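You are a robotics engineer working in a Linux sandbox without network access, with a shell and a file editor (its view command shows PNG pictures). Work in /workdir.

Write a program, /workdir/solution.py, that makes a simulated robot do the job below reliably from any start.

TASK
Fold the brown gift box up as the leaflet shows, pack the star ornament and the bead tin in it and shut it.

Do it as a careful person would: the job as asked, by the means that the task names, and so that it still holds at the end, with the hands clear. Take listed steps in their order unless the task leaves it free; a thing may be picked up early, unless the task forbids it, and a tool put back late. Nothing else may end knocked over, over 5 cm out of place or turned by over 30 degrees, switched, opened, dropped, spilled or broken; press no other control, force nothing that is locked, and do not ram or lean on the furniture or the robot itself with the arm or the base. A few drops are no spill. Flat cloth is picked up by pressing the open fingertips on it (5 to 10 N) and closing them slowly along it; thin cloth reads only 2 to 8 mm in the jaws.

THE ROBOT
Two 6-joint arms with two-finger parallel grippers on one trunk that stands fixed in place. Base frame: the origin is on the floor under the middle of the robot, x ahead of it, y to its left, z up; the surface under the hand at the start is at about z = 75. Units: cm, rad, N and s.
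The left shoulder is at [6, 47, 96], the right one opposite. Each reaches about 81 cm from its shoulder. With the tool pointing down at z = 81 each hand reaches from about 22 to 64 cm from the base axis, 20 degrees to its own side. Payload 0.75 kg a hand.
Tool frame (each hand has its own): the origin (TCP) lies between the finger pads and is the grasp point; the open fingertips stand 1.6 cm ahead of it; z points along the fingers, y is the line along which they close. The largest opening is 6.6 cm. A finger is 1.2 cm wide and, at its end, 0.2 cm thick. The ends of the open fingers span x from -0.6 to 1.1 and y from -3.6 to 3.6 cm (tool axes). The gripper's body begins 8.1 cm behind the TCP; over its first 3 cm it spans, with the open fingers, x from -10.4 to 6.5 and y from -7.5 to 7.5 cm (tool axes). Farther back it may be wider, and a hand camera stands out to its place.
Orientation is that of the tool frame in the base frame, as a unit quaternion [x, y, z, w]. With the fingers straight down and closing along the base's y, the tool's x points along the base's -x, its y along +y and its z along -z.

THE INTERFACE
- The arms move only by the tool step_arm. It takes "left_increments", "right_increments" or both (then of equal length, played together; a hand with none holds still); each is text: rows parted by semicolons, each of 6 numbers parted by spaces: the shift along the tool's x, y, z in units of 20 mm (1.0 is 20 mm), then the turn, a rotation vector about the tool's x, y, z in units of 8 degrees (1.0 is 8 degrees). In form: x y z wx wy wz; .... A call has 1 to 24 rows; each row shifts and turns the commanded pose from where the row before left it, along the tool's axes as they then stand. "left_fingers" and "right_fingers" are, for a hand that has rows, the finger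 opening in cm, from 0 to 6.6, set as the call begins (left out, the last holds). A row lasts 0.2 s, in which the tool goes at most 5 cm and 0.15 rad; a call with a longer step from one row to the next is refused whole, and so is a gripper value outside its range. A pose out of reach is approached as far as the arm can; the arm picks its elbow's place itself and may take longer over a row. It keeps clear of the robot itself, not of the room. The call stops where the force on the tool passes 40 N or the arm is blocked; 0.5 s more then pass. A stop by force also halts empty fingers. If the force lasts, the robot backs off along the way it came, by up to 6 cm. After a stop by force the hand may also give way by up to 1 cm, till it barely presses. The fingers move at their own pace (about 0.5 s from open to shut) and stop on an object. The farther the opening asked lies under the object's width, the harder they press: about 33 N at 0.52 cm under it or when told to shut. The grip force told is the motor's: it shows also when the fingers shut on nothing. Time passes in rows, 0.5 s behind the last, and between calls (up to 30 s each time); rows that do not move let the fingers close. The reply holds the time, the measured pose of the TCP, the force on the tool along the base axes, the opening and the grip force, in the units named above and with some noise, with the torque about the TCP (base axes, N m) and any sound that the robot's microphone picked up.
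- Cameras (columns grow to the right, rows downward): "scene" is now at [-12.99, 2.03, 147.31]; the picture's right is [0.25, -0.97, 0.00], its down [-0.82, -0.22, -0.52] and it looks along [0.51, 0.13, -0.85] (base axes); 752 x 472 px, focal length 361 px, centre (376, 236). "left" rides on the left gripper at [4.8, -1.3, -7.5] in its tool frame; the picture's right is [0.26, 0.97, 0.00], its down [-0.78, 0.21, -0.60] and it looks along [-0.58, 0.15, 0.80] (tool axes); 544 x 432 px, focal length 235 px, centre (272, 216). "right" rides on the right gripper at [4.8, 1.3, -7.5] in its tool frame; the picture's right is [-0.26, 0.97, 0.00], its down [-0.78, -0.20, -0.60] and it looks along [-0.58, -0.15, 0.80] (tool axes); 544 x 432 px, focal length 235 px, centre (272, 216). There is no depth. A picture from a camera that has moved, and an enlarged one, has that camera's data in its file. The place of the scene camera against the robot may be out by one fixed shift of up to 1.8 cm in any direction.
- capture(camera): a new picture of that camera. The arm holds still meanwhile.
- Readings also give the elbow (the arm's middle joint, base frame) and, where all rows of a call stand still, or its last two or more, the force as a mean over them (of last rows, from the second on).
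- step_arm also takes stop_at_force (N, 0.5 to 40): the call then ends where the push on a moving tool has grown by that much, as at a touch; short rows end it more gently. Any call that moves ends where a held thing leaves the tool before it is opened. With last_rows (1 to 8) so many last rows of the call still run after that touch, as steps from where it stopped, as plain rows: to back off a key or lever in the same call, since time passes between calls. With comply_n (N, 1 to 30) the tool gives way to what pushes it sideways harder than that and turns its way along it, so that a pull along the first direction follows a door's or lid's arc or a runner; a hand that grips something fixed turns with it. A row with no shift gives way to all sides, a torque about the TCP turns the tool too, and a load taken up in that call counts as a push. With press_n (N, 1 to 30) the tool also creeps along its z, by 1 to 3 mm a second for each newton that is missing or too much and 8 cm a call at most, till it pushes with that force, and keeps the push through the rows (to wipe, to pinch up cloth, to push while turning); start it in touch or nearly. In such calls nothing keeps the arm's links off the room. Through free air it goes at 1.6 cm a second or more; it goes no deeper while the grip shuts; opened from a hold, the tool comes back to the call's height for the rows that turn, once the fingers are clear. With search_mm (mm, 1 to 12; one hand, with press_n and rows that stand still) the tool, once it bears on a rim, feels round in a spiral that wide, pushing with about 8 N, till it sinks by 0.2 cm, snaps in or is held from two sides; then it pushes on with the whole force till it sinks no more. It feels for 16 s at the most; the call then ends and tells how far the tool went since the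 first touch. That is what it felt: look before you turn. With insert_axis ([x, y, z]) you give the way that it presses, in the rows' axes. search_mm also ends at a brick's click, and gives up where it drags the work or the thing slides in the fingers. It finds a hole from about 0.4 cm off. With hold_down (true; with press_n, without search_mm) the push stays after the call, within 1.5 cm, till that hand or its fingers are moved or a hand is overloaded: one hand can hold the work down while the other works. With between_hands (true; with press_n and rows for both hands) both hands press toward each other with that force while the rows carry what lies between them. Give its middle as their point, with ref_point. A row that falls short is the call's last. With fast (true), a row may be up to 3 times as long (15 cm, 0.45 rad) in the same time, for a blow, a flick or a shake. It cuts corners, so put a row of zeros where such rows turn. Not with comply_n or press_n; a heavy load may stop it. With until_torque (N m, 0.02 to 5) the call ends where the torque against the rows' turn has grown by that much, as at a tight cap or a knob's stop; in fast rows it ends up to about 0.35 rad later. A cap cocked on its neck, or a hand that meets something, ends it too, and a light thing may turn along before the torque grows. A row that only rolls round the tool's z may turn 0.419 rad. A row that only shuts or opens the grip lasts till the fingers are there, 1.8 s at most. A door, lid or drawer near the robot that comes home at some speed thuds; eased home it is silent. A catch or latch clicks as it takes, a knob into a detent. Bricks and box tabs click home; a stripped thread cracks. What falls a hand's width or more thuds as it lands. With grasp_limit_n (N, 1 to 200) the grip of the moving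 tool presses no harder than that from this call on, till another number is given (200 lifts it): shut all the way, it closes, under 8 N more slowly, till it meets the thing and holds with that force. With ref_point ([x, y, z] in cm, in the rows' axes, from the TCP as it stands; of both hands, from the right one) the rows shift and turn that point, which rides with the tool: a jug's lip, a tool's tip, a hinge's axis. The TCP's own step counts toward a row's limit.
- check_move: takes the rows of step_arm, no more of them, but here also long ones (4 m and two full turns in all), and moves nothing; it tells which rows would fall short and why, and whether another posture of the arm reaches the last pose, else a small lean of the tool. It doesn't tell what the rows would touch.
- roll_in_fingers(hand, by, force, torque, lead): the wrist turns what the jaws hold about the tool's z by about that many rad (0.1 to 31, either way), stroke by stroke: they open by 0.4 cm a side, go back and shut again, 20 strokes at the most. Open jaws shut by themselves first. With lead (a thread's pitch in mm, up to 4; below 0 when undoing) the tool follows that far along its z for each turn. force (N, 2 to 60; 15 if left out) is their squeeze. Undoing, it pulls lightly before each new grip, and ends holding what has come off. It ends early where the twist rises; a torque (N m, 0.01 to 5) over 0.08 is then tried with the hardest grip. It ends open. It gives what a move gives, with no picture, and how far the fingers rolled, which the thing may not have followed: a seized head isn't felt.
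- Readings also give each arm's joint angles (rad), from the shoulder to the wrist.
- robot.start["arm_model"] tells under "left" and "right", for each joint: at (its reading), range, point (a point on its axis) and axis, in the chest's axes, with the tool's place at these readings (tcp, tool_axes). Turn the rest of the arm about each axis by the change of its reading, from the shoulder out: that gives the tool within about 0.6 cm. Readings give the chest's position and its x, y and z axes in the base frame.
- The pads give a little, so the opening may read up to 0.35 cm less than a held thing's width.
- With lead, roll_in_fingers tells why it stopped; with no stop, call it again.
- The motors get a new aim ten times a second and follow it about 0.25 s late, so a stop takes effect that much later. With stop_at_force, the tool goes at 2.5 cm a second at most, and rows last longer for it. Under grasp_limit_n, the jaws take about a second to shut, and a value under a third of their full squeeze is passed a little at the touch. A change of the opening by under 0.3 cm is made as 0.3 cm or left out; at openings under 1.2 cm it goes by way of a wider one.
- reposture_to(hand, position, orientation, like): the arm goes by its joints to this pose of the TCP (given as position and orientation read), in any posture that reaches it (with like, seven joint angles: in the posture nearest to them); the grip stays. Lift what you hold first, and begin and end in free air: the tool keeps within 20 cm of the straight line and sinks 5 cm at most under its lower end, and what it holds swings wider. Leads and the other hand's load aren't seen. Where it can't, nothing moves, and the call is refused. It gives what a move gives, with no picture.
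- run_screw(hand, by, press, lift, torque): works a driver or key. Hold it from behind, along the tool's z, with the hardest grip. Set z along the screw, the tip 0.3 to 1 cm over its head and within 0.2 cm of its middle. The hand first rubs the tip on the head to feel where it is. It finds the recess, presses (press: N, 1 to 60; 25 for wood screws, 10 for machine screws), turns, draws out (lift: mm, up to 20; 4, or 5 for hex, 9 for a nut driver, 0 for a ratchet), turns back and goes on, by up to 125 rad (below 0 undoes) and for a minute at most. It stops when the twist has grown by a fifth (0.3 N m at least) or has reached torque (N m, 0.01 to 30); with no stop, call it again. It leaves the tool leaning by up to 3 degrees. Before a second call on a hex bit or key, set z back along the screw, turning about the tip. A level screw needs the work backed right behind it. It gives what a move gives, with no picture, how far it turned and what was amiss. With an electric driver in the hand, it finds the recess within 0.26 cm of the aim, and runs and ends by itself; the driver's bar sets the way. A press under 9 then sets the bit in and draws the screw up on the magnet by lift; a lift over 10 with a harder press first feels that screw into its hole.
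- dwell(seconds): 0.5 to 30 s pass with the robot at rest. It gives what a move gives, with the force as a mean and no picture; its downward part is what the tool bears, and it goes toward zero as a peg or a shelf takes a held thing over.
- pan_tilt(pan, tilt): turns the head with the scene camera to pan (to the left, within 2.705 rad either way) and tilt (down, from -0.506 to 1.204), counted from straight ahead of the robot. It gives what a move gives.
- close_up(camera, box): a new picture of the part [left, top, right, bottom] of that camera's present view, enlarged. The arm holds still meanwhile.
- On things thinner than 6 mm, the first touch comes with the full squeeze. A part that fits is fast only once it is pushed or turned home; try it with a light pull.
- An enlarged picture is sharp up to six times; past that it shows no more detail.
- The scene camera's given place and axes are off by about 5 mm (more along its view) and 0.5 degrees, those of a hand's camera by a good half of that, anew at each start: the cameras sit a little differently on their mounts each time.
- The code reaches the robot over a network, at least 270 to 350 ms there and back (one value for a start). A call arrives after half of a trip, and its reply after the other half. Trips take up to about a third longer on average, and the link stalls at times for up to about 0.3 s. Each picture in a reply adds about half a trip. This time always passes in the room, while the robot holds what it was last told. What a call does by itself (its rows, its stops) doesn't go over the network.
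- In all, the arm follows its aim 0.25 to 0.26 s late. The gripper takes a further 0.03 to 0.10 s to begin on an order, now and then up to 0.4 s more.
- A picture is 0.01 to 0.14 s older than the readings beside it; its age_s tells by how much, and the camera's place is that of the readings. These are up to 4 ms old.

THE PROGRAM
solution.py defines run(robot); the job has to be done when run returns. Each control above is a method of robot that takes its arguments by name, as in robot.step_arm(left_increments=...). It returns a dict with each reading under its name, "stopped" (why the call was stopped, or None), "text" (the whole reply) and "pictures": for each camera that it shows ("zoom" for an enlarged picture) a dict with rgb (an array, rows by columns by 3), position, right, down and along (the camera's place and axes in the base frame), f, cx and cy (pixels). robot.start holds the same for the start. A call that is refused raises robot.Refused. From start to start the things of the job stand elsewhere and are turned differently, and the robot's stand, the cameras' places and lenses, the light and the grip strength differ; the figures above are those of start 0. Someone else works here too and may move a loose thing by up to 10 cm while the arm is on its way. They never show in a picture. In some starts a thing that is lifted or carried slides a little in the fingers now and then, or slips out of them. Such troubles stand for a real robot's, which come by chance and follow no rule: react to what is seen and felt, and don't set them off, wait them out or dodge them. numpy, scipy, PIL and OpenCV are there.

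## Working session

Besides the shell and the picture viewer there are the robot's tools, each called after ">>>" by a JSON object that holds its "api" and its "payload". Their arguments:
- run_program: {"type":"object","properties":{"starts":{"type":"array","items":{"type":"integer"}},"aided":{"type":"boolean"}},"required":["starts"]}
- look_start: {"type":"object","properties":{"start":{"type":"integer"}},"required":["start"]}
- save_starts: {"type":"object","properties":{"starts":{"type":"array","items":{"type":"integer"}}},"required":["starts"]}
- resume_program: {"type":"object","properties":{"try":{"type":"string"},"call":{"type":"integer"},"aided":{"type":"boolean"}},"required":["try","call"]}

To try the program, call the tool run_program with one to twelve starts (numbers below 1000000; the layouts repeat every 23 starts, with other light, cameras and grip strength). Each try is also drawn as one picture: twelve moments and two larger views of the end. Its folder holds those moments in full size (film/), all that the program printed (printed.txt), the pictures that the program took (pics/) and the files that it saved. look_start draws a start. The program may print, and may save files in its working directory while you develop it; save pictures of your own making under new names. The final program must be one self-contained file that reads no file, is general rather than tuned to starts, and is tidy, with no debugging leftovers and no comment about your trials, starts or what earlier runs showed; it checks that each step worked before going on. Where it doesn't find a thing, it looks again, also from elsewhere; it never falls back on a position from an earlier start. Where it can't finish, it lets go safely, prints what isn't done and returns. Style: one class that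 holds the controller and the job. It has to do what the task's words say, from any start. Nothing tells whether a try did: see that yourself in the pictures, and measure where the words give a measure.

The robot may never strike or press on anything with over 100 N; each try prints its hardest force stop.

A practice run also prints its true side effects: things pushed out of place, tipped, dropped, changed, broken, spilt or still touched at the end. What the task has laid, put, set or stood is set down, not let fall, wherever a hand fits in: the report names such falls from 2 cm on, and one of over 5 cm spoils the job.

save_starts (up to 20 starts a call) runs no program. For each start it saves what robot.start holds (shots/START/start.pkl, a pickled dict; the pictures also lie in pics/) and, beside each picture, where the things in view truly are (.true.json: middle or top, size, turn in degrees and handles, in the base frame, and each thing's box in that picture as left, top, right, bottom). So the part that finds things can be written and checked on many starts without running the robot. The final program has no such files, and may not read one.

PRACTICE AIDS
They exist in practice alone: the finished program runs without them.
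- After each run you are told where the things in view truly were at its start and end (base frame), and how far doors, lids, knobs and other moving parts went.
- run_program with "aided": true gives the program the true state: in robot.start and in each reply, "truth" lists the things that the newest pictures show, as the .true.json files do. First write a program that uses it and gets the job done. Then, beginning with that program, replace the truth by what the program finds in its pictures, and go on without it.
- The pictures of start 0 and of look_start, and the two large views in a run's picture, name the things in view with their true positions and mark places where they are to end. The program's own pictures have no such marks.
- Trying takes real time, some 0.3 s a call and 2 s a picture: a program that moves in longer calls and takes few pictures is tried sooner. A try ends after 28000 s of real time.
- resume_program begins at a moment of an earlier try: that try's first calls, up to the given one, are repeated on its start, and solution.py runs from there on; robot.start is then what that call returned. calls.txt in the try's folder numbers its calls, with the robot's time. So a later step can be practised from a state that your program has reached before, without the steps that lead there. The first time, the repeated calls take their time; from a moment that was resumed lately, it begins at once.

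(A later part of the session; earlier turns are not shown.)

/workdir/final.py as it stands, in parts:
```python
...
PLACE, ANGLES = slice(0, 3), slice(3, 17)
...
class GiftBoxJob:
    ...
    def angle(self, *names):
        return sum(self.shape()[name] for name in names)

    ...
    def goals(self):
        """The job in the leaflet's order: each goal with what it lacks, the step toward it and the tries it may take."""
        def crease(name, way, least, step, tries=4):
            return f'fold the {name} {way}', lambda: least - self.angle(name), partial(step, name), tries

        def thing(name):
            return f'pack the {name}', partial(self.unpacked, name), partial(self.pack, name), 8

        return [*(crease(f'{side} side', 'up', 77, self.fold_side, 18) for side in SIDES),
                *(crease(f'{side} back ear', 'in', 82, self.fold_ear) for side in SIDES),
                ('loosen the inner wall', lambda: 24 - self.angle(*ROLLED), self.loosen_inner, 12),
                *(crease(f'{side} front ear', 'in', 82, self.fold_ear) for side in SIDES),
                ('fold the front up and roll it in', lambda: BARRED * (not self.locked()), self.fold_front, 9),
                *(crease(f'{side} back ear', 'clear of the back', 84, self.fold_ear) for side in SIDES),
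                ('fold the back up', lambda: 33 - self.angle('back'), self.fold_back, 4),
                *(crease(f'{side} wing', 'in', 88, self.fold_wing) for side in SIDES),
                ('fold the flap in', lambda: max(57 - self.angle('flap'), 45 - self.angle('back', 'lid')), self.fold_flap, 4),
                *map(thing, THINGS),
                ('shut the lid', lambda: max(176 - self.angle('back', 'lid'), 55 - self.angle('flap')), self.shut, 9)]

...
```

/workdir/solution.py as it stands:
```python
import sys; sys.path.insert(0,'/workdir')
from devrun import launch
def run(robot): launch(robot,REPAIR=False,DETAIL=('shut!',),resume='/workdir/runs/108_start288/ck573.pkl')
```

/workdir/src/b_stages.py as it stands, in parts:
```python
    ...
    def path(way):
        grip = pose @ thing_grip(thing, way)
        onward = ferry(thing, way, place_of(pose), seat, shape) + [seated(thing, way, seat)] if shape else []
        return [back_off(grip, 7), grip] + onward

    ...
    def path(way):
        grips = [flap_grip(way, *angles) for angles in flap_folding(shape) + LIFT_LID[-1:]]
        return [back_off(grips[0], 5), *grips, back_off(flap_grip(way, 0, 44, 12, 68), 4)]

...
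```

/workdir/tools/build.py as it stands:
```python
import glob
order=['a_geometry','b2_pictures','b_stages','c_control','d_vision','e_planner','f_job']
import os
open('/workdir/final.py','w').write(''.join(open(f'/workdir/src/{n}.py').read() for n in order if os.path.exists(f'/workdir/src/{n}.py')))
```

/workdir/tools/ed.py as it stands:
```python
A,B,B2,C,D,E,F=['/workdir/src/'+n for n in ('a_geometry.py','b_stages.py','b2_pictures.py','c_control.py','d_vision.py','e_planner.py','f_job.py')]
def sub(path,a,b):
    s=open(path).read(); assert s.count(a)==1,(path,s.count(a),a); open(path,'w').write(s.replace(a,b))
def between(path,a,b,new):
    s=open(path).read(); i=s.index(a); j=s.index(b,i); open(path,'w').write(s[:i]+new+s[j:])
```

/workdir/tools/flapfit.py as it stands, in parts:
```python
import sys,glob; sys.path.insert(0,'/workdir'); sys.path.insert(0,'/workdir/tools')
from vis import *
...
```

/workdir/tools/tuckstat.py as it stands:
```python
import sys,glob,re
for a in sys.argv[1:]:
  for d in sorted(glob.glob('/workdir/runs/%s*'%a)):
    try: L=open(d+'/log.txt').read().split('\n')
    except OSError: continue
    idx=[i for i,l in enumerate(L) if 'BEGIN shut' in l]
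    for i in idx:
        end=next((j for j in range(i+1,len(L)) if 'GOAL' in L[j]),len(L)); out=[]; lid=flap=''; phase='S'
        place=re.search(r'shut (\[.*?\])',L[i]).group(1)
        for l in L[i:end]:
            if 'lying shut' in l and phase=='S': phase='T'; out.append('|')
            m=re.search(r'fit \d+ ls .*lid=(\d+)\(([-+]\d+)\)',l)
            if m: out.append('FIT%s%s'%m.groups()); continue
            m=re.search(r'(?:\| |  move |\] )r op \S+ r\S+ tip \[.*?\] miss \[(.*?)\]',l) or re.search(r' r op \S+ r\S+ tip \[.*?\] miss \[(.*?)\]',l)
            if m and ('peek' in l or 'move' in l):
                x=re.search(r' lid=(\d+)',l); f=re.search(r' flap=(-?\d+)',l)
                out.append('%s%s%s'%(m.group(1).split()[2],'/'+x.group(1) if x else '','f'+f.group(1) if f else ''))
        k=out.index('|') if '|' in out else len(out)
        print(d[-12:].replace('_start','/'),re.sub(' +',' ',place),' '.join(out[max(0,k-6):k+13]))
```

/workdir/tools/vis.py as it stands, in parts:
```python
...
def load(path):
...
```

>>> {"api": "resume_program", "payload": {"try": "108_start288", "call": 573, "aided": true}}

```text
start 288: the program ran to its end; ended at 1480 s after 74 calls; force stops 0; side effects: none; picture: runs/109_start288/film.png
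truly, at the start (base frame, cm): brown gift box middle [42.5, 2.8, 75.1], turned 151.0 degrees; star ornament middle [40.2, 30.5, 76.4], turned -80.0 degrees; brown gift box inside top [42.4, 2.7, 75.3], turned 151.0 degrees; bead tin middle [49.5, 30.5, 76.4], turned -90.0 degrees; brown gift box back wall middle [37.3, -6.6, 75.1], turned to -0.0 degrees (shut 90.0, open 0.0); brown gift box right back ear middle [28.4, -1.6, 75.1], turned to 0.0 degrees (shut 90.0, open 0.0); folded yellow t-shirt middle [40.0, 46.5, 78.1], turned -89.0 degrees; brown gift box right side middle [33.5, 7.7, 75.1], turned to -0.0 degrees (shut 90.0, open 0.0); folded red t-shirt middle [41.0, 46.9, 76.0], turned -91.0 degrees; brown gift box lid middle [32.4, -15.5, 75.1], turned to 0.0 degrees (shut 90.0, open 0.0); brown gift box right lid wing middle [24.2, -11.4, 75.1], turned to 0.0 degrees (shut 90.0, open 0.0); brown gift box left back ear middle [46.3, -11.4, 75.1], turned to 0.0 degrees (shut 90.0, open 0.0); ornament board middle [45.0, 30.5, 75.3], turned -90.0 degrees; brown gift box left side middle [51.4, -2.0, 75.1], turned to -0.0 degrees (shut 90.0, open 0.0); brown gift box front wall middle [47.6, 12.3, 75.1], turned to -0.0 degrees (shut 90.0, open 0.0); brown gift box left lid wing middle [40.3, -20.2, 75.1], turned to 0.0 degrees (shut 90.0, open 0.0)
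truly, at the end (base frame, cm): brown gift box middle [41.6, 7.8, 75.1], turned -173.0 degrees; brown gift box inside top [41.6, 7.6, 75.3], turned -173.0 degrees; folded yellow t-shirt middle [40.0, 46.5, 78.1], turned -89.0 degrees; paint dabber middle [39.0, -34.5, 78.9], turned 90.0 degrees; folded red t-shirt middle [41.0, 46.9, 76.0], turned -91.0 degrees; ornament board middle [44.8, 30.5, 75.3], turned -90.0 degrees; orange beaker middle [49.0, -36.0, 77.3], turned 90.0 degrees; brown gift box wall top middle [40.6, 15.6, 80.2], turned to 90.9 degrees (shut 90.0, open 0.0); brown gift box front wall middle [40.6, 15.9, 77.7], turned to 89.4 degrees (shut 90.0, open 0.0); brown gift box inner wall middle [40.7, 15.2, 77.7], turned to 88.3 degrees (shut 90.0, open 0.0); brown gift box lid flap middle [40.7, 14.8, 77.9], turned to 86.4 degrees (shut 90.0, open 0.0)
truly, parts that move: brown gift box back wall turns from 90 (shut) to 0 (open) degrees: -0 at the start, -1.4 to 90.5 on the way, 87.6 at the end; brown gift box right back ear turns from 90 (shut) to 0 (open) degrees: 0 at the start, -4.9 to 146.9 on the way, 89.5 at the end; brown gift box right side turns from 90 (shut) to 0 (open) degrees: -0 at the start, -0 to 138 on the way, 90.4 at the end; brown gift box lid turns from 90 (shut) to 0 (open) degrees: 0 at the start, -0.8 to 93.3 on the way, 93.3 at the end; brown gift box right lid wing turns from 90 (shut) to 0 (open) degrees: 0 at the start, 0 to 153.8 on the way, 90.2 at the end; brown gift box left back ear turns from 90 (shut) to 0 (open) degrees: 0 at the start, -2.7 to 147.9 on the way, 89.5 at the end; brown gift box left side turns from 90 (shut) to 0 (open) degrees: -0 at the start, -0 to 136.5 on the way, 90.7 at the end; brown gift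 box front wall turns from 90 (shut) to 0 (open) degrees: -0 at the start, -2.9 to 90.7 on the way, 89.4 at the end
The box is folded, packed and shut.
[647 1470s] END real 145
```

```bash
cd /workdir && python tools/tuckstat.py 109; awk '/lying shut/{p=1} p' runs/109_start288/log.txt | grep -v "TEXT" | sed 's/op [0-9.]*\/[0-9]* //g; s/\[ */[/g; s/  */ /g; s/peek //; s/ go \[[^]]*\] [^ ]*//' | cut -c1-175
```

```text
109/288 [41.4 7.5 7. ] -0.5/37 -0.8/40 -1./50 -0.9/58 -0.8/66 -0.8 | FIT62+0 -0.5 -0.4f92 -0.3f113 -0.3f111 -0.4/70f108 -0.5/76f109 -0.5/80 -0.5/82f115 -0.6/86f92 -0.6/93f86 -0.1
[613 1417s] lying shut scene True 0.82 of 80 [41.4 7.6 7. ] 0
[613 1417s] lying shut left True 0.35 of 36 [41.4 7.6 7. ] 0
[616 1422s] fit 67 ls 0s true [41.4 7.7 7. ] perr [-0. 0. 0.1] | lid=62(+0) Rb=90(-5) Lb=90(-3)
[619 1426s] 14 | r r51.6 tip [-0.39 -6.78 4.76] miss [-0.3 0. -0.5] F [0 -1 0] l r-39.8 tip [-0.01 6.02 12.27] miss [-0. 0.1 -0.1] F [-2 3 2]
[621 1428s] 15 flap=92 | r r51.8 tip [-0.3 -6.66 4.87] miss [-0.2 0. -0.4] F [-1 -4 1] l r-40.1 tip [0.05 5.09 11.71] miss [0. 0. -0.1] F [-2 4 1]
[623 1430s] 16 flap=113 | r r52.2 tip [-0.29 -6.52 4.95] miss [-0.2 0.2 -0.3] F [-3 -4 2] l r-39.8 tip [-0.3 4.23 11.19] miss [-0.3 -0.2 -0.2] F [-2 5 2]
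[625 1432s] 17 flap=111 | r r52.2 tip [-0.3 -6.48 4.99] miss [-0.2 0.3 -0.3] F [3 -1 1] l r-40.2 tip [-0.5 4.45 10.41] miss [-0.5 -0.4 -0.2] F [0 1 3]
[627 1434s] 18 back=88 lid=70 flap=108 | r r52.1 tip [-0.48 -6.53 4.84] miss [-0.4 0.3 -0.4] F [4 -1 -1] l r-40.3 tip [-0.48 4.9 9.1 ] miss [-0.5 -0.4 -0.2] F [1 1 3]
[629 1437s] 19 lid=76 flap=109 | r r52.1 tip [-0.51 -6.53 4.82] miss [-0.4 0.3 -0.5] F [3 -1 -1] l r-40.1 tip [-0.45 4.98 7.94] miss [-0.4 -0.5 -0.2] F [0 0 2]
[631 1438s] 20 lid=80 | r r52.0 tip [-0.53 -6.53 4.81] miss [-0.4 0.3 -0.5] F [1 -1 -1] l r-40.2 tip [-0.46 4.99 7.19] miss [-0.5 -0.6 -0. ] F [1 2 2]
[633 1441s] 21 lid=82 flap=115 | r r51.9 tip [-0.69 -6.4 4.76] miss [-0.6 0.4 -0.5] F [3 -1 -1] l r-40.5 tip [-0.29 4.88 6.6 ] miss [-0.3 -0.7 0.1] F [0 2 2]
[635 1444s] 22 lid=86 flap=92 | r r51.4 tip [-0.73 -6.59 4.67] miss [-0.6 0.2 -0.6] F [-2 -2 1] l r-14.5 tip [-0.13 6.47 6.53] miss [-0.1 0.2 -0.5] F [-1 2 1]
[637 1449s] 23 lid=93 flap=86 | r r51.6 tip [-0.66 -6.61 4.72] miss [-0.6 0.2 -0.6] F [-1 0 0] l r0.6 tip [-0.03 6.56 5.02] miss [-0. 0.3 -0.4] F [2 -2 12]
[640 1456s] 24 | r r63.7 tip [0.14 -20.23 9.93] miss [0.1 0. -0.1] F [4 1 -3]
[646 1470s] fit 68 slr 9s true [41.6 7.8 7. ] perr [-0.1 -0. 0.2] | back=88(+1) lid=93(-4) flap=86(-21) Rf=90(+4)
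[647 1470s] fit 69 s 3s true [41.6 7.8 7. ] perr [-0.1 -0. 0.2] | flap=86(-20) Rf=90(+3)
[647 1470s] END real 145
```

```bash
cd /workdir && for d in runs/106_* runs/108_* runs/109_*; do python - $d <<'E'
import sys,glob,pickle; sys.path.insert(0,'/workdir')
from devrun import *
d=sys.argv[1]; fs=sorted(glob.glob(d+'/fit*.pkl'))[-2:]
print(d[-12:],[ (''.join(v['camera'][0] for v in r['views']),np.round(r['after'][ANGLES][3:6]).tolist()) for r in (pickle.load(open(f,'rb')) for f in fs)])
E
done; cat tools/vis.py
```

```text
106_start248 [('ls', [90.0, 67.0, 63.0]), ('slr', [86.0, 92.0, 84.0])]
106_start249 [('ls', [91.0, 66.0, 64.0]), ('slr', [86.0, 92.0, 80.0])]
106_start258 [('ls', [90.0, 66.0, 64.0]), ('slr', [88.0, 91.0, 79.0])]
106_start260 [('ls', [91.0, 67.0, 63.0]), ('slr', [90.0, 88.0, 66.0])]
106_start261 [('ls', [92.0, 66.0, 65.0]), ('slr', [90.0, 88.0, 64.0])]
106_start262 [('ls', [91.0, 66.0, 63.0]), ('slr', [86.0, 91.0, 83.0])]
108_start265 [('slr', [89.0, 89.0, 80.0]), ('s', [89.0, 89.0, 81.0])]
108_start266 [('s', [88.0, 89.0, 94.0]), ('s', [88.0, 89.0, 94.0])]
108_start269 [('slr', [91.0, 87.0, 85.0]), ('s', [92.0, 86.0, 86.0])]
108_start288 [('slr', [88.0, 90.0, 80.0]), ('s', [89.0, 89.0, 80.0])]
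108_start289 [('slr', [87.0, 90.0, 90.0]), ('s', [87.0, 90.0, 90.0])]
109_start288 [('slr', [89.0, 89.0, 66.0]), ('s', [89.0, 90.0, 66.0])]
"""Offline replay of saved fits. usage: vis.py run fitno... (draws overlay) | import"""
import sys,glob; sys.path.insert(0,'/workdir')
from devrun import *
START=pickle.load(open('/workdir/shots/0/start.pkl','rb'))
J=GiftBoxJob(Record(start=START))
def load(path):
    r=pickle.load(open(path,'rb')); J.state=r['state'].copy(); J.spread=r['spread'].copy(); J.mat=r['mat']; J.clutter=r['clutter']
    J.unsure=dict(r['unsure']) if isinstance(r['unsure'],dict) else None
    if J.unsure is None:
        n=int(path[-7:-4]); prev=path[:-7]+'%03d.pkl'%(n-1)
        old=pickle.load(open(prev,'rb'))['after'] if os.path.exists(prev) else r['state']
        J.unsure={k:old[3+NAMES.index(k)-1] for k in r['unsure']}
    for h in HANDS: J.arms[h].mount=r['mount'][h]
    views=[]
    for v in r['views']:
        p=dict(v['pic']); p['rgb']=cv2.imdecode(p['rgb'],1); w=develop(v['camera'],p); w.joints=v['joints']; w.rgb=p['rgb']; views.append(w)
    T=parse([v['truth'] for v in sorted(r['views'],key=lambda v:v['camera'])]); return r,views,T
def draw(view,reach=.14,shape=None):
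    k=float(os.environ.get('K',1)); im=cv2.resize(view.rgb[...,::-1],None,fx=k,fy=k,interpolation=cv2.INTER_CUBIC)
    f=J.edges(view,shape or J.shape(),np.ones(len(NAMES),bool),reach)
    a=(J.pixels(view,f.points)+.5)*k-.5; b=(J.pixels(view,f.points+f.across*f.offset[:,None])+.5)*k-.5
    for p,q,s in zip(a,b,f.strength):
        cv2.circle(im,tuple(np.rint(p*8).astype(int)),12,(255,0,0) if s>.2 else (0,0,255),-1,cv2.LINE_AA,3)
        if s>.2: cv2.circle(im,tuple(np.rint(q*8).astype(int)),8,(0,255,255),-1,cv2.LINE_AA,3)
    return im
def errs(T,names=None):
    e={n:J.angle(n)-x for n,x in T.angles.items()}
    if 'top' in e and 'inner' in e: e['inner']+=e.pop('top')
    return e
def show(T,r):
    e=errs(T); return '%s '%(J.state[PLACE]-T.place if T.place is not None else '')+' '.join('%s=%.0f(%+.0f)'%(SHORT[n],T.angles[n],x) for n,x in e.items() if n in r['unsure'] or abs(x)>2.5)
if __name__=='__main__':
    ims=[]
    for n in sys.argv[2:]:
        r,views,T=load(glob.glob('/workdir/runs/%s*/fit%03d.pkl'%(sys.argv[1],int(n)))[0]); t=time.time(); J.refit(views,r.get('released',True)); print(n,show(T,r),'%.1fs'%(time.time()-t)); ims+=[draw(v) for v in views if v.camera[0] in os.environ.get('C','slr')]
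    W=max(i.shape[1] for i in ims); H=max(i.shape[0] for i in ims); ims=[np.pad(i,((0,H-i.shape[0]),(0,W-i.shape[1]),(0,0))) for i in ims]; ims+=[ims[0]*0]*(len(ims)%2*(len(ims)>1))
    cv2.imwrite('/workdir/m.png',np.vstack([np.hstack(ims[k:k+2]) for k in range(0,len(ims),2)]))
```

```bash
cd /workdir && python - <<'E'
import sys; sys.path.insert(0,'/workdir/tools')
from ed import *
sub(F,"max(176 - self.angle('back', 'lid'), 55 - self.angle('flap'))","max(176 - self.angle('back', 'lid'), 48 - self.angle('flap'))")
E
python tools/build.py; for s in 265 266 289; do echo "== $s"; grep -B5 -A2 "TROUBLE" runs/108_start$s/log.txt | grep -v TEXT | sed 's/\[ */[/g; s/  */ /g' | cut -c1-230; done
```

```text
== 265
[77 193s] move l op 6.00/0 r-2.2 tip [-10.07 6.05 3.27] miss [0.1 0.1 0.1] F [3 -1 -2]
[78 196s] move l op 5.97/0 r-6.2 tip [-10.38 6.18 0.24] miss [-0.2 0.2 -0.3] F [2 1 10]
[79 198s] move l op 6.00/0 r2.1 tip [-10.2 5.99 0.26] miss [-0.1 -0. -0.1] F [1 -2 12]
[80 199s] move l op 5.97/0 r0.1 tip [-10.2 6. 0.15] miss [-0. -0. 0.] F [2 1 12]
[81 201s] move l op 4.67/9 r0.5 tip [-10.03 6.03 0.15] miss [-0.3 0. 0. ] F [-6 1 16]
[81 201s] TROUBLE fold the right side up the left arm cannot reach that far @ ['fold_side', 'pinch', 'go', 'interpolate']
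[85 209s] fit 11 sl 0s true [42.9 2.5 -29. ] perr [-0. -0. 1.1] | Rs=24(-2) Ls=0(-3)
[85 209s] GOAL fold the right side up lack 55 real 245
--
[504 1124s] move l op 0.87/11 r0.8 tip [4.97 8.03 1.42] miss [-0.2 0.4 -1.4] F [2 -4 12] r op 0.00/21 r-16.8 tip [-6.07 7.69 5.41] miss [-0.1 -0. 0. ] F [1 1 22]
[505 1126s] move l op 0.87/11 r1.1 tip [4.97 8.03 1.41] miss [0. 0. -0.] F [1 0 8] r op 0.00/21 r-16.8 tip [-6.07 7.68 5.41] miss [-0.1 -0. 0. ] F [1 0 22]
[506 1128s] move l op 2.47/0 r1.0 tip [4.92 8.02 1.43] miss [-0. -0. 0.] F [-1 1 0] r op 0.00/21 r-16.8 tip [-6.08 7.68 5.41] miss [-0.1 -0. 0. ] F [2 1 21]
[507 1130s] TROUBLE fold the front up and roll it in a move fell short @ ['fold_front', 'roll_front', 'press_tabs', 'go', 'play', 'play', 'send', 'send']
[514 1147s] anchor right moved [-0.3 -0.1 0. ] bias [-4.6 13.5 16. 5.9 -9. -11.5]
[515 1147s] fit 59 slr 11s true [37.8 2.5 17. ] perr [-0.2 0.1 0.4] | front=89(-0) Rs=91(-1) Rf=90(-3) Rb=85(+1) Ls=89(+2) Lf=90(-3) Lb=82(-0)
== 266
[453 997s] move l op 4.26/0 r-10.2 tip [0.38 6.7 5.53] miss [0.4 -0.5 1.4] F [2 -7 -2]
[454 998s] move l op 5.34/0 r-25.2 tip [0.35 6.93 6.92] miss [0.3 -0.5 1.5] F [1 -6 -2]
[455 1000s] move l op 6.14/0 r-43.7 tip [0.35 9.77 7.78] miss [0.4 -0.6 1.5] F [1 -4 -2]
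[456 1002s] move l op 6.59/0 r-46.7 tip [0.35 12.68 7.24] miss [0.3 -0.8 1.5] F [1 -3 -2]
[457 1003s] move l op 6.59/0 r-46.7 tip [0.43 15.09 7.84] miss [0.4 -0.6 1.6] F [1 -3 -3]
[457 1003s] TROUBLE fold the front up and roll it in stopped in row 6 (right hand): the force on the tool passed its limit at 41 N (the readings are from after the stop); the commanded pose is now the measured one @ ['fold_front',
[463 1015s] anchor left moved [-0.1 0. 0.1] bias [6.5 3.3 12. -9.6 -3.9 5.4]
[466 1023s] anchor right moved [-0.3 -0. -0.1] bias [-7.5 4.3 0.9 -2.2 -2.8 -6.2]
--
[518 1112s] move l op 4.38/0 r-7.8 tip [-0.62 7.78 1.93] miss [-0.6 0.3 -1.4] F [2 -6 -3]
[519 1113s] move l op 5.38/0 r-23.0 tip [-0.73 7.61 2.91] miss [-0.7 0.3 -1.3] F [1 -5 -4]
[520 1115s] move l op 6.11/0 r-42.4 tip [-0.75 8.33 4.26] miss [-0.7 -0.6 0.2] F [0 -4 3]
[521 1116s] move l op 6.53/0 r-45.8 tip [-0.66 9.81 4.81] miss [-0.7 -0.9 0.8] F [1 -5 4]
[522 1117s] move l op 6.54/0 r-45.5 tip [-0.65 12.18 4.87] miss [-0.6 -0.7 0.3] F [2 -6 2]
[522 1117s] TROUBLE fold the front up and roll it in the left jaws hold 4.4 cm @ ['fold_front', 'roll_front', 'seize']
[529 1132s] fit 57 slr 17s true [36.6 -12.9 -1. ] perr [0.6 0.1 -0.2] | front=35(+2) top=18(+18) inner=69(-12) Rs=78(-1) Rf=85(+3) Rb=86(+1) Ls=80(+1) Lb=85(+1)
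[529 1132s] GOAL fold the front up and roll it in lack 20 real 825
--
[806 1760s] move r op 6.59/0 r-0.1 tip [9.92 18.24 3.89] miss [-0.1 0.1 0.1] F [0 -1 -2]
[807 1760s] thing 3 star ornament right (array([42.5, 6.7, 27. ]), np.float64(75.6), 0.99) ([42.5, 7.2, 76.4], 115.0, 0)
[809 1762s] move r op 6.59/0 r0.1 tip [10.06 18.3 3.84] miss [0.1 -0.1 0. ] F [6 5 -1]
[810 1764s] move r op 6.59/0 r0.0 tip [9.95 17.94 0.58] miss [-0. -0.4 -0.6] F [-3 -3 2]
[811 1767s] move r op 5.25/14 r0.1 tip [10.07 18.03 0.55] miss [0.1 -0.3 -0.7] F [-3 -4 2]
[811 1767s] TROUBLE pack the star ornament the right jaws hold 5.2 cm @ ['pack', 'pick_up', 'pick_up', 'seize']
[815 1775s] fit 87 sr 0s true [34.9 -12. 8. ] perr [0.6 0. -0.2] | Rf=90(+3)
[815 1775s] GOAL pack the star ornament lack 20 real 1251
== 289
[549 1172s] move l op 2.48/0 r0.7 tip [-6.07 8.26 5.52] miss [0.1 0.4 -0.2] F [2 -7 -1]
[550 1173s] move l op 2.48/0 r-0.5 tip [-6.27 7.62 5.81] miss [-0.1 -0.2 0.1] F [0 3 -1]
[551 1174s] move l op 2.48/0 r0.4 tip [-6.36 7.86 5.56] miss [-0.2 0. -0.2] F [0 4 0]
[552 1176s] move l op 2.38/0 r-2.3 tip [-4.56 6.28 5.28] miss [-0.6 -1.5 3.3] F [-9 9 21]
[553 1177s] move l op 0.00/16 r-0.1 tip [-3.43 7.78 2.11] miss [0.6 -0. 0.1] F [1 -2 1]
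[553 1177s] TROUBLE fold the back up the left jaws hold 0.0 cm @ ['fold_back', 'hold_front', 'take', 'seize']
[559 1187s] fit 66 s 0s true [41.4 -18.4 -1. ] perr [0.4 0.2 -0.3] | 
[559 1187s] GOAL fold the back up lack 32 real 843
```

```bash
cd /workdir && f() { grep -v TEXT runs/108_start$1/log.txt | sed 's/\[ */[/g; s/  */ /g' | awk -v a=$2 -v b=$3 '{n=substr($1,2)+0} n>=a&&n<=b' | cut -c1-200; }; f 289 525 549 | grep -v " move "; echo; f 266 425 452; echo; f 266 466 516 | grep -v "move l op [0-9.]*/0 r-4[0-9]" | cut -c1-170
```

```text
[527 1118s] anchor left moved [-0.1 0.1 -0. ] bias [12.9 6.4 11.3 -3.5 -3.4 4.6]
[530 1126s] anchor right moved [-0.1 -0.1 -0.2] bias [-2.1 3.2 6.6 -0. -2.2 -4.1]
[531 1126s] fit 63 slr 14s true [37.4 -15. 0. ] perr [0.4 0.2 -0.1] | front=89(-2) Rs=91(-0) Rf=90(-4) Rb=87(+1) Ls=89(+1) Lf=90(-8) Lb=86(+0)
[531 1126s] GOAL fold the back up lack 32 real 814
[531 1126s] BEGIN back [37.8 -14.8 -0.1] cost 2.6 ['right -3 0 180', 'left -4 -30 0']
[531 1126s] bear right 0.0 0.0 45.0 0.0
[534 1142s] fit 64 rs 0s true [37.4 -15. 0. ] perr [0.4 0.1 -0. ] | Rf=90(-4) Lf=90(-7)
[547 1168s] fit 65 ls 0s true [37.4 -15. 0. ] perr [0.3 0.1 0. ] | Rf=90(-3) Lf=90(-7)

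[425 944s] move r op 4.29/0 r0.1 tip [-0.04 -8.25 4.14] miss [0. -0.1 -0. ] F [-2 -2 16] l op 5.25/0 r-41.7 tip [0.01 9.99 6.17] miss [0. -0.1 -0.1] F [-1 6 1]
[426 946s] move r op 4.29/0 r0.1 tip [-0.04 -8.23 4.14] miss [0. -0.1 -0. ] F [-1 -1 16] l op 4.62/0 r-33.8 tip [0.02 7.73 5.71] miss [0. -0.1 -0.3] F [-2 5 3]
[427 948s] move r op 4.29/0 r0.1 tip [-0.04 -8.21 4.14] miss [0. -0.1 -0. ] F [-1 -1 16] l op 4.35/1 r-23.7 tip [-0.09 7.11 5.02] miss [-0.1 -0. -0.4] F [-1 3 2]
[428 951s] move r op 4.29/0 r0.0 tip [-0.03 -8.21 4.16] miss [0. -0.1 -0. ] F [-1 0 15] l op 4.05/0 r-14.9 tip [-0.1 6.86 4.48] miss [-0.1 -0.1 -0.3] F [-1 6 3]
[429 952s] move r op 4.27/0 r0.0 tip [-0.03 -8.18 4.16] miss [0. -0.1 -0. ] F [0 -1 15] l op 3.02/0 r-8.4 tip [-0.1 7.02 3.81] miss [-0.1 0.1 -0.3] F [-1 6 4]
[430 954s] move r op 4.26/0 r0.0 tip [-0.03 -8.15 4.16] miss [0. -0. -0.] F [-1 -1 15] l op 2.46/1 r-3.7 tip [-0.03 7.14 3.09] miss [-0. 0.1 -0.4] F [0 4 3]
[432 958s] move r op 4.24/0 r-0.3 tip [0.01 -7.98 4.15] miss [0.1 0.1 -0. ] F [1 1 9] l op 1.87/4 r0.4 tip [0.04 7.38 3.04] miss [0. 0. 0.] F [-2 6 0]
[432 958s] move r op 4.24/0 r-0.3 tip [0.01 -7.98 4.15] miss [0.1 0.1 -0. ] F [1 1 9] l op 1.87/4 r0.4 tip [0.04 7.38 3.04] miss [0. 0. 0.] F [-2 6 0]
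[433 960s] move r op 4.22/0 r-0.4 tip [0.01 -7.97 4.15] miss [0.1 0.1 -0. ] F [2 1 9] l op 1.54/16 r-0.4 tip [0.2 7.4 3.06] miss [0.2 -0. 0.3] F [-1 2 4]
[434 962s] move r op 4.24/0 r-0.4 tip [0.01 -7.97 4.16] miss [0.1 0.1 -0. ] F [3 1 9] l op 1.20/17 r-0.8 tip [0.23 7.46 3.27] miss [0.2 -0.4 0.8] F [2 -6 -3]
[435 963s] move r op 4.24/0 r-0.4 tip [0.01 -7.98 4.16] miss [0.1 0.1 -0. ] F [2 2 10] l op 0.96/26 r-0.9 tip [0.23 7.58 3.32] miss [0.2 -0.3 0.9] F [0 0 -3]
[439 974s] fit 51 r 0s true [37.3 -14.9 0. ] perr [0.4 0.4 -0.2] TILT1 | front=91(+0) top=58(-3) inner=122(+0) Rs=92(-2) Rf=90(-5) Ls=92(-0) Lf=90(-5)
[441 977s] move l op 0.80/22 r-1.2 tip [0.15 7.46 3.58] miss [0.2 -0.4 1.1] F [0 -4 -2] r op 0.00/13 r0.1 tip [5.89 7.58 6.39] miss [-0.1 -0.1 -0.1] F [5 5 -1]
[442 978s] move l op 0.80/22 r-1.2 tip [0.14 7.46 3.62] miss [0.2 -0.4 1.2] F [1 -2 -3] r op 0.00/13 r0.2 tip [5.87 7.56 6.41] miss [-0.1 -0.2 -0.1] F [-4 -5 0]
[443 979s] move l op 0.80/22 r-1.3 tip [0.15 7.45 3.64] miss [0.2 -0.4 1.2] F [1 -2 -3] r op 0.00/13 r-0.1 tip [5.97 7.66 6.56] miss [-0. -0. 0.1] F [-4 -5 -1]
[444 981s] move l op 0.82/22 r-1.4 tip [-0. 7.4 3.55] miss [0.1 -0.5 1.1] F [1 -3 -5] r op 0.00/13 r-0.5 tip [6.04 7.71 5.75] miss [0. 0. 0.4] F [1 1 18]
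[445 982s] move l op 0.82/22 r-1.3 tip [0.01 7.39 3.54] miss [-0.2 -0.2 0.2] F [-2 2 2] r op 0.00/13 r-0.7 tip [6.06 7.71 5.73] miss [0.1 0. 0.3] F [0 0 16]
[446 985s] move l op 0.82/22 r-1.1 tip [-0.21 7.34 3.02] miss [-0.4 -0.2 0.1] F [-4 5 20] r op 0.00/13 r0.1 tip [5.74 7.67 5.63] miss [-0.3 -0. 0.2] F [-4 -4 22]
[447 987s] move l op 0.83/23 r-1.1 tip [-0.21 7.33 2.94] miss [-0.4 -0.3 0.4] F [-6 7 21] r op 0.00/13 r0.0 tip [5.75 7.62 5.57] miss [-0.2 -0.1 0.2] F [0 1 29]
[448 989s] move l op 0.83/22 r-1.1 tip [-0.18 7.3 2.92] miss [-0.4 -0.3 0.7] F [-6 7 22] r op 0.00/13 r0.1 tip [5.78 7.57 5.55] miss [-0.2 -0.1 0.2] F [-2 -2 33]
[451 994s] move l op 2.03/1 r-1.1 tip [0.33 7.86 3.8 ] miss [0.3 -0.3 1.3] F [1 -4 0]
[452 996s] move l op 2.85/0 r-0.8 tip [0.34 7.43 4.26] miss [0.3 -0.2 1.2] F [-1 5 2]

[466 1023s] anchor right moved [-0.3 -0. -0.1] bias [-7.5 4.3 0.9 -2.2 -2.8 -6.2]
[468 1023s] fit 52 s 4s true [37.6 -16.2 0. ] perr [0.5 0. -0.5] | Rs=80(-1) Rb=87(+1) Lb=85(+0)
[468 1023s] GOAL fold the front up and roll it in lack 20 real 746
[472 1034s] fit 53 rs 0s true [37.6 -16.2 0. ] perr [0.5 0. -0.5] | Rf=83(+3)
[474 1037s] move r op 2.50/0 r-10.3 tip [-8.45 0.31 6.13] miss [0.2 0.3 0.3] F [-1 0 -2]
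[475 1038s] move r op 2.50/0 r-9.8 tip [-8.61 -0.22 5.84] miss [0. -0.2 -0. ] F [0 1 2]
[476 1039s] move r op 2.50/0 r-9.8 tip [-8.72 0.09 5.74] miss [-0.1 0.1 -0.1] F [0 1 1]
[477 1040s] move r op 2.50/0 r-9.6 tip [-8.4 -0.11 2.94] miss [-0.2 -0.1 -0.2] F [0 0 1]
[478 1042s] move r op 0.19/31 r-9.9 tip [-8.25 -0.07 2.92] miss [-0.1 -0.1 -0.2] F [0 0 8]
[479 1045s] move r op 0.19/31 r-9.6 tip [-8.96 2.88 2.93] miss [-0.2 -0.2 -0.2] F [-2 -4 2]
[479 1045s] haul right [38.1 -16.2 -0.5] -> [37.5 -13. 0. ]
[483 1052s] fit 54 sr 0s true [36.8 -13.2 0. ] perr [0.5 0. -0.7] | Rf=83(+4)
[483 1052s] BEGIN roll [37.3 -13.2 -0.7] cost 6.0 ['left 0 -40 180', 'right 10 0', 'right 6 0 135 0']
[486 1056s] fit 55 rs 0s true [36.8 -13.2 0. ] perr [0.5 0. -0.6] | Rf=83(+6)
[488 1060s] move r op 6.56/0 r-0.1 tip [0.01 -8.37 5.74] miss [0. -0.2 -0.3] F [0 0 2]
[489 1061s] move r op 6.56/0 r0.3 tip [-0.12 -8.33 5.85] miss [-0.1 -0.2 -0.2] F [-2 -3 0]
[490 1062s] move r op 6.56/0 r0.1 tip [-0.02 -8.14 5.99] miss [-0. -0. -0.] F [-2 -3 0]
[491 1064s] move r op 6.42/0 r-0.4 tip [0.18 -8.01 5.21] miss [0.2 0.1 0. ] F [3 0 14]
[492 1065s] move r op 6.35/0 r-0.7 tip [0.23 -8.11 5.15] miss [0.2 0.1 0.1] F [2 0 16]
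[493 1067s] move r op 5.81/0 r-0.1 tip [0.16 -8.36 4.86] miss [0.2 -0.2 0. ] F [0 -2 16]
[494 1068s] move r op 5.22/0 r-0.0 tip [0.16 -8.45 4.53] miss [0.2 -0.4 -0.1] F [-1 -5 18]
[495 1070s] move r op 5.14/0 r0.1 tip [0.16 -8.41 4.48] miss [0.2 -0.6 0.1] F [-4 -6 21]
[496 1071s] move r op 4.74/0 r-0.0 tip [0.19 -8.29 4.29] miss [0.2 -0.7 0.1] F [-4 -6 22]
[499 1081s] fit 56 l 0s true [36.9 -13.1 0. ] perr [0.5 -0.1 -0.5] | Rs=90(-0) Rb=84(+3) Ls=92(+0) Lf=89(-3) Lb=82(+4)
[501 1084s] move r op 4.70/0 r-0.3 tip [0.18 -8.06 4.3 ] miss [0.3 -0.4 0.1] F [-3 -4 19] l op 5.49/0 r-45.1 tip [0.28 11.39 4.43] miss [0.3 -0.2 0.4] F [0 3 11]
[502 1085s] move r op 4.70/0 r-0.3 tip [0.18 -8.05 4.3 ] miss [0.3 -0.4 0.1] F [-2 -4 19] l op 5.47/0 r-45.4 tip [0.26 11.37 4.45] miss [0.3 -0.2 0.4] F [3 -1 11]
[503 1086s] move r op 4.70/0 r-0.3 tip [0.18 -8.05 4.29] miss [0.3 -0.4 0.1] F [-2 -3 19] l op 5.44/0 r-45.7 tip [0.25 11.44 4.43] miss [0.3 -0.2 0.4] F [3 -3 12]
[504 1088s] move r op 4.69/0 r-0.3 tip [0.18 -8.03 4.28] miss [0.3 -0.4 0.1] F [-1 -4 18] l op 5.50/0 r-45.0 tip [0.42 10.49 4.38] miss [0.4 0.1 0.3] F [-1 6 12]
[505 1089s] move r op 4.67/0 r-0.3 tip [0.18 -8. 4.29] miss [0.3 -0.4 0.1] F [-2 -5 18] l op 5.15/0 r-42.0 tip [0.02 8.57 3.92] miss [0. -0.1 -0.2] F [0 5 8]
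[506 1091s] move r op 4.67/0 r-0.4 tip [0.19 -7.97 4.28] miss [0.3 -0.4 0.1] F [-2 -4 18] l op 4.66/5 r-33.3 tip [0.15 7.69 3.19] miss [0.2 0.4 -0.9] F [-2 7 7]
[507 1093s] move r op 4.72/0 r-0.3 tip [0.16 -7.94 4.28] miss [0.2 -0.3 0.1] F [-2 -5 20] l op 4.54/9 r-23.3 tip [0.13 7.56 3.03] miss [0.1 0.5 -1.2] F [0 5 3]
[508 1095s] move r op 4.72/0 r-0.3 tip [0.16 -7.93 4.28] miss [0.2 -0.3 0.1] F [-2 -4 18] l op 4.34/19 r-14.8 tip [0.12 7.68 2.64] miss [0.1 0.7 -1.2] F [1 6 5]
[509 1097s] move r op 4.75/0 r-0.3 tip [0.11 -7.9 4.28] miss [0.2 -0.3 0.1] F [-3 -3 20] l op 4.34/31 r-10.1 tip [0.16 7.6 2.54] miss [0.2 0.4 -0.8] F [1 2 5]
[510 1099s] move r op 4.77/0 r-0.3 tip [0.1 -7.88 4.28] miss [0.2 -0.3 0.1] F [-2 -3 19] l op 4.37/31 r-6.6 tip [0.13 7.39 2.63] miss [0.1 -0.2 -0.3] F [4 -4 4]
[511 1101s] move r op 4.77/0 r-0.2 tip [0.1 -7.91 4.28] miss [0.2 -0.3 0.1] F [-3 -3 20] l op 4.38/31 r-3.3 tip [0.18 7.19 2.96] miss [0.2 -0.5 0.1] F [2 -3 6]
[512 1102s] move r op 4.77/0 r-0.3 tip [0.09 -7.86 4.28] miss [0.2 -0.2 0.1] F [-2 -2 18] l op 4.37/31 r-3.0 tip [0.19 7.17 2.81] miss [0.2 -0.3 0.1] F [1 2 8]
[513 1104s] move r op 4.78/0 r-0.3 tip [-0.02 -7.64 4.28] miss [0.1 -0. 0.1] F [-2 -1 16] l op 4.38/31 r-3.0 tip [0.28 7.38 2.85] miss [0.3 -0.5 0.4] F [6 -12 2]
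[514 1106s] move r op 4.78/0 r-0.3 tip [-0.03 -7.61 4.28] miss [0. 0. 0.1] F [-1 -1 16] l op 4.38/31 r-3.0 tip [0.28 7.41 2.85] miss [0.3 -0.5 0.4] F [5 -11 3]
[516 1110s] move l op 4.38/0 r-0.3 tip [-0.08 8.41 1.95] miss [-0.1 0.2 -0.5] F [1 -3 -1]
```

```bash
cd /workdir && python tools/build.py && cp final.py solution.py && cp final.py old/final_110.py && rm -rf old/src_110 && cp -r src old/src_110 && python tools/dry.py 5 2>&1 | tail -3
```

```text
 plan 54s 2192 mat [ 28.  -31.5  75.   33.5] box [45.4 -0.1 -8. ]
The box is folded, packed and shut.
 robot time 1046 calls 390 pics 87 real 72 hauls 7 worst [(2.2, ('back',)), (1.9, ('roll',)), (1.8, ('pinch', 'right side')), (1.8, ('flap',)), (1.6, ('pinch', 'right side'))]
```

>>> {"api": "run_program", "payload": {"starts": [275,276,277,278,279,280,281,282,283,284,285,311]}}

```text
start 275: the program ran to its end; ended at 1456 s after 660 calls; force stops 0; side effects: none; picture: runs/110_start275/film.png
truly, at the start (base frame, cm): brown gift box middle [43.1, -4.7, 75.1], turned -145.0 degrees; star ornament middle [42.8, 23.8, 76.4], turned -95.0 degrees; brown gift box inside top [43.2, -4.8, 75.3], turned -145.0 degrees; bead tin middle [51.8, 21.5, 76.4], turned -105.0 degrees; brown gift box inner wall middle [33.6, 8.7, 75.1], turned to 0.0 degrees (shut 90.0, open 0.0); brown gift box wall top middle [35.2, 6.4, 75.1], turned to -0.0 degrees (shut 90.0, open 0.0); brown gift box front wall middle [36.9, 4.0, 75.1], turned to -0.0 degrees (shut 90.0, open 0.0); brown gift box left front ear middle [45.2, 10.0, 75.1], turned to -0.0 degrees (shut 90.0, open 0.0); brown gift box right front ear middle [28.5, -1.8, 75.1], turned to -0.0 degrees (shut 90.0, open 0.0); brown gift box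 right side middle [34.7, -10.6, 75.1], turned to -0.0 degrees (shut 90.0, open 0.0); ornament board middle [47.4, 22.7, 75.3], turned -105.0 degrees; brown gift box right back ear middle [40.9, -19.3, 75.1], turned to 0.0 degrees (shut 90.0, open 0.0); folded yellow t-shirt middle [40.0, 41.5, 78.1], turned -89.0 degrees; brown gift box left side middle [51.4, 1.2, 75.1], turned to -0.0 degrees (shut 90.0, open 0.0); brown gift box back wall middle [49.3, -13.5, 75.1], turned to -0.0 degrees (shut 90.0, open 0.0); folded red t-shirt middle [41.0, 41.9, 76.0], turned -91.0 degrees
truly, at the end (base frame, cm): brown gift box middle [35.5, 4.1, 75.1], turned -180.0 degrees; brown gift box inside top [35.5, 4.0, 75.3], turned -180.0 degrees; folded yellow t-shirt middle [40.0, 41.5, 78.1], turned -89.0 degrees; paint dabber middle [39.0, -39.5, 78.9], turned 90.0 degrees; folded red t-shirt middle [41.0, 41.9, 76.0], turned -91.0 degrees; orange beaker middle [49.0, -41.0, 77.3], turned 90.0 degrees; brown gift box wall top middle [35.4, 12.0, 80.2], turned to 90.9 degrees (shut 90.0, open 0.0); ornament board middle [47.3, 22.7, 75.3], turned -105.0 degrees; brown gift box front wall middle [35.4, 12.3, 77.7], turned to 89.4 degrees (shut 90.0, open 0.0); brown gift box inner wall middle [35.4, 11.6, 77.7], turned to 88.3 degrees (shut 90.0, open 0.0); brown gift box lid flap middle [35.4, 11.2, 77.9], turned to 86.4 degrees (shut 90.0, open 0.0)
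truly, parts that move: brown gift box inner wall turns from 90 (shut) to 0 (open) degrees: 0 at the start, 0 to 139.4 on the way, 88.3 at the end; brown gift box wall top turns from 90 (shut) to 0 (open) degrees: -0 at the start, -0.1 to 92.1 on the way, 90.9 at the end; brown gift box front wall turns from 90 (shut) to 0 (open) degrees: -0 at the start, -0.8 to 90.6 on the way, 89.4 at the end; brown gift box left front ear turns from 90 (shut) to 0 (open) degrees: -0 at the start, -4.5 to 146.5 on the way, 89.6 at the end; brown gift box right front ear turns from 90 (shut) to 0 (open) degrees: -0 at the start, -4.2 to 144.7 on the way, 89.6 at the end; brown gift box right side turns from 90 (shut) to 0 (open) degrees: -0 at the start, -0 to 137.7 on the way, 89.9 at the end; brown gift box right back ear turns from 90 (shut) to 0 (open) degrees: 0 at the start, -4.4 to 147.7 on the way, 89.5 at the end; brown gift box left side turns from 90 (shut) to 0 (open) degrees: -0 at the start, -0 to 138 on the way, 89.4 at the end
Trying to fold the right side up: the box has moved.
Trying to fold the left side up: the finger has missed the edge.
The box is folded, packed and shut.

start 276: the program ran to its end; ended at 1733 s after 784 calls; force stops 0; side effects: none; picture: runs/110_start276/film.png
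truly, at the start (base frame, cm): brown gift box middle [42.7, -3.7, 75.1], turned 168.0 degrees; star ornament middle [35.1, 19.8, 76.4], turned -58.0 degrees; brown gift box inside top [42.7, -3.9, 75.3], turned 168.0 degrees; bead tin middle [43.7, 23.2, 76.4], turned -68.0 degrees; folded yellow t-shirt middle [40.0, 41.5, 78.1], turned -89.0 degrees; folded red t-shirt middle [41.0, 41.9, 76.0], turned -91.0 degrees; brown gift box right back ear middle [30.6, -12.1, 75.1], turned to 0.0 degrees (shut 90.0, open 0.0); brown gift box right side middle [32.7, -1.6, 75.1], turned to -0.0 degrees (shut 90.0, open 0.0); brown gift box back wall middle [40.5, -14.2, 75.1], turned to -0.0 degrees (shut 90.0, open 0.0); ornament board middle [39.5, 21.5, 75.3], turned -68.0 degrees; brown gift box right lid wing middle [29.4, -22.6, 75.1], turned to 0.0 degrees (shut 90.0, open 0.0); brown gift box lid middle [38.4, -24.2, 75.1], turned to 0.0 degrees (shut 90.0, open 0.0); brown gift box right front ear middle [35.0, 8.9, 75.1], turned to -0.0 degrees (shut 90.0, open 0.0); brown gift box left back ear middle [50.5, -16.3, 75.1], turned to 0.0 degrees (shut 90.0, open 0.0); brown gift box left side middle [52.7, -5.8, 75.1], turned to -0.0 degrees (shut 90.0, open 0.0); brown gift box front wall middle [44.9, 6.8, 75.1], turned to -0.0 degrees (shut 90.0, open 0.0)
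truly, at the end (base frame, cm): brown gift box middle [37.5, 2.5, 75.1], turned -164.0 degrees; brown gift box inside top [37.6, 2.3, 75.3], turned -164.0 degrees; folded yellow t-shirt middle [40.0, 41.5, 78.1], turned -89.0 degrees; paint dabber middle [39.0, -39.5, 78.9], turned 90.0 degrees; folded red t-shirt middle [41.0, 41.9, 76.0], turned -91.0 degrees; orange beaker middle [49.0, -41.0, 77.3], turned 90.0 degrees; ornament board middle [39.5, 21.5, 75.3], turned -68.0 degrees; brown gift box wall top middle [35.3, 10.1, 80.2], turned to 92.0 degrees (shut 90.0, open 0.0); brown gift box front wall middle [35.2, 10.4, 77.7], turned to 89.4 degrees (shut 90.0, open 0.0); brown gift box right front ear middle [30.8, 8.7, 77.7], turned to 89.6 degrees (shut 90.0, open 0.0); brown gift box inner wall middle [35.4, 9.7, 77.7], turned to 87.2 degrees (shut 90.0, open 0.0); brown gift box lid flap middle [35.5, 9.3, 77.9], turned to 86.4 degrees (shut 90.0, open 0.0)
truly, parts that move: brown gift box right back ear turns from 90 (shut) to 0 (open) degrees: 0 at the start, -5.3 to 146.2 on the way, 89.4 at the end; brown gift box right side turns from 90 (shut) to 0 (open) degrees: -0 at the start, -0 to 138.3 on the way, 89.5 at the end; brown gift box back wall turns from 90 (shut) to 0 (open) degrees: -0 at the start, -1.3 to 90.5 on the way, 87.6 at the end; brown gift box right lid wing turns from 90 (shut) to 0 (open) degrees: 0 at the start, 0 to 153.2 on the way, 89.8 at the end; brown gift box lid turns from 90 (shut) to 0 (open) degrees: 0 at the start, -0.8 to 93.4 on the way, 93.4 at the end; brown gift box right front ear turns from 90 (shut) to 0 (open) degrees: -0 at the start, -5.1 to 148.2 on the way, 89.6 at the end; brown gift box left back ear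 turns from 90 (shut) to 0 (open) degrees: 0 at the start, -4.4 to 147.8 on the way, 89.5 at the end; brown gift box left side turns from 90 (shut) to 0 (open) degrees: -0 at the start, -0 to 137.7 on the way, 89.8 at the end
The box is folded, packed and shut.

start 277: the program ran to its end; ended at 1671 s after 739 calls; force stops 0; side effects: none; picture: runs/110_start277/film.png
truly, at the start (base frame, cm): brown gift box middle [50.9, -16.5, 75.1], turned -176.0 degrees; star ornament middle [41.8, 10.1, 76.4], turned -79.0 degrees; brown gift box inside top [50.9, -16.6, 75.3], turned -176.0 degrees; bead tin middle [51.1, 10.3, 76.4], turned -89.0 degrees; brown gift box right back ear middle [41.4, -27.8, 75.1], turned to 0.0 degrees (shut 90.0, open 0.0); brown gift box right side middle [40.7, -17.1, 75.1], turned to -0.0 degrees (shut 90.0, open 0.0); brown gift box back wall middle [51.6, -27.2, 75.1], turned to -0.0 degrees (shut 90.0, open 0.0); brown gift box right lid wing middle [43.2, -38.3, 75.1], turned to 0.0 degrees (shut 90.0, open 0.0); brown gift box lid middle [52.3, -37.3, 75.1], turned to 0.0 degrees (shut 90.0, open 0.0); brown gift box right front ear middle [40.0, -6.4, 75.1], turned to -0.0 degrees (shut 90.0, open 0.0); ornament board middle [46.6, 10.2, 75.3], turned -89.0 degrees; brown gift box left back ear middle [61.8, -26.4, 75.1], turned to 0.0 degrees (shut 90.0, open 0.0); folded yellow t-shirt middle [45.0, 26.5, 78.1], turned -89.0 degrees; brown gift box front wall middle [50.2, -5.7, 75.1], turned to -0.0 degrees (shut 90.0, open 0.0); brown gift box left side middle [61.1, -15.8, 75.1], turned to -0.0 degrees (shut 90.0, open 0.0); brown gift box left lid wing middle [61.5, -37.0, 75.1], turned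 to 0.0 degrees (shut 90.0, open 0.0)
truly, at the end (base frame, cm): brown gift box middle [40.8, -6.6, 75.1], turned -172.0 degrees; brown gift box inside top [40.8, -6.8, 75.3], turned -172.0 degrees; paint dabber middle [44.0, -54.5, 78.9], turned 90.0 degrees; folded yellow t-shirt middle [45.0, 26.5, 78.1], turned -89.0 degrees; folded red t-shirt middle [46.0, 26.9, 76.0], turned -91.0 degrees; brown gift box right back ear middle [37.1, -15.1, 77.7], turned to 89.5 degrees (shut 90.0, open 0.0); brown gift box back wall middle [41.9, -14.8, 77.7], turned to 87.6 degrees (shut 90.0, open 0.0); orange beaker middle [54.0, -56.0, 77.3], turned 90.0 degrees; brown gift box right lid wing middle [33.7, -8.0, 78.1], turned to 91.0 degrees (shut 90.0, open 0.0); brown gift box right side middle [33.2, -7.7, 77.7], turned to 90.1 degrees (shut 90.0, open 0.0)
truly, parts that move: brown gift box right back ear turns from 90 (shut) to 0 (open) degrees: 0 at the start, -3.9 to 147.3 on the way, 89.5 at the end; brown gift box right side turns from 90 (shut) to 0 (open) degrees: -0 at the start, -0 to 137.4 on the way, 90.1 at the end; brown gift box back wall turns from 90 (shut) to 0 (open) degrees: -0 at the start, -2.2 to 90.5 on the way, 87.6 at the end; brown gift box right lid wing turns from 90 (shut) to 0 (open) degrees: 0 at the start, 0 to 155.1 on the way, 91 at the end; brown gift box lid turns from 90 (shut) to 0 (open) degrees: 0 at the start, -1 to 93.5 on the way, 93.5 at the end; brown gift box right front ear turns from 90 (shut) to 0 (open) degrees: -0 at the start, -3.8 to 144.1 on the way, 89.6 at the end; brown gift box left back ear turns from 90 (shut) to 0 (open) degrees: 0 at the start, -1.5 to 148 on the way, 89.5 at the end; brown gift box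 front wall turns from 90 (shut) to 0 (open) degrees: -0 at the start, -0.8 to 90.6 on the way, 89.4 at the end
The box is folded, packed and shut.

start 278: the program ran to its end; ended at 1523 s after 697 calls; force stops 0; side effects: none; picture: runs/110_start278/film.png
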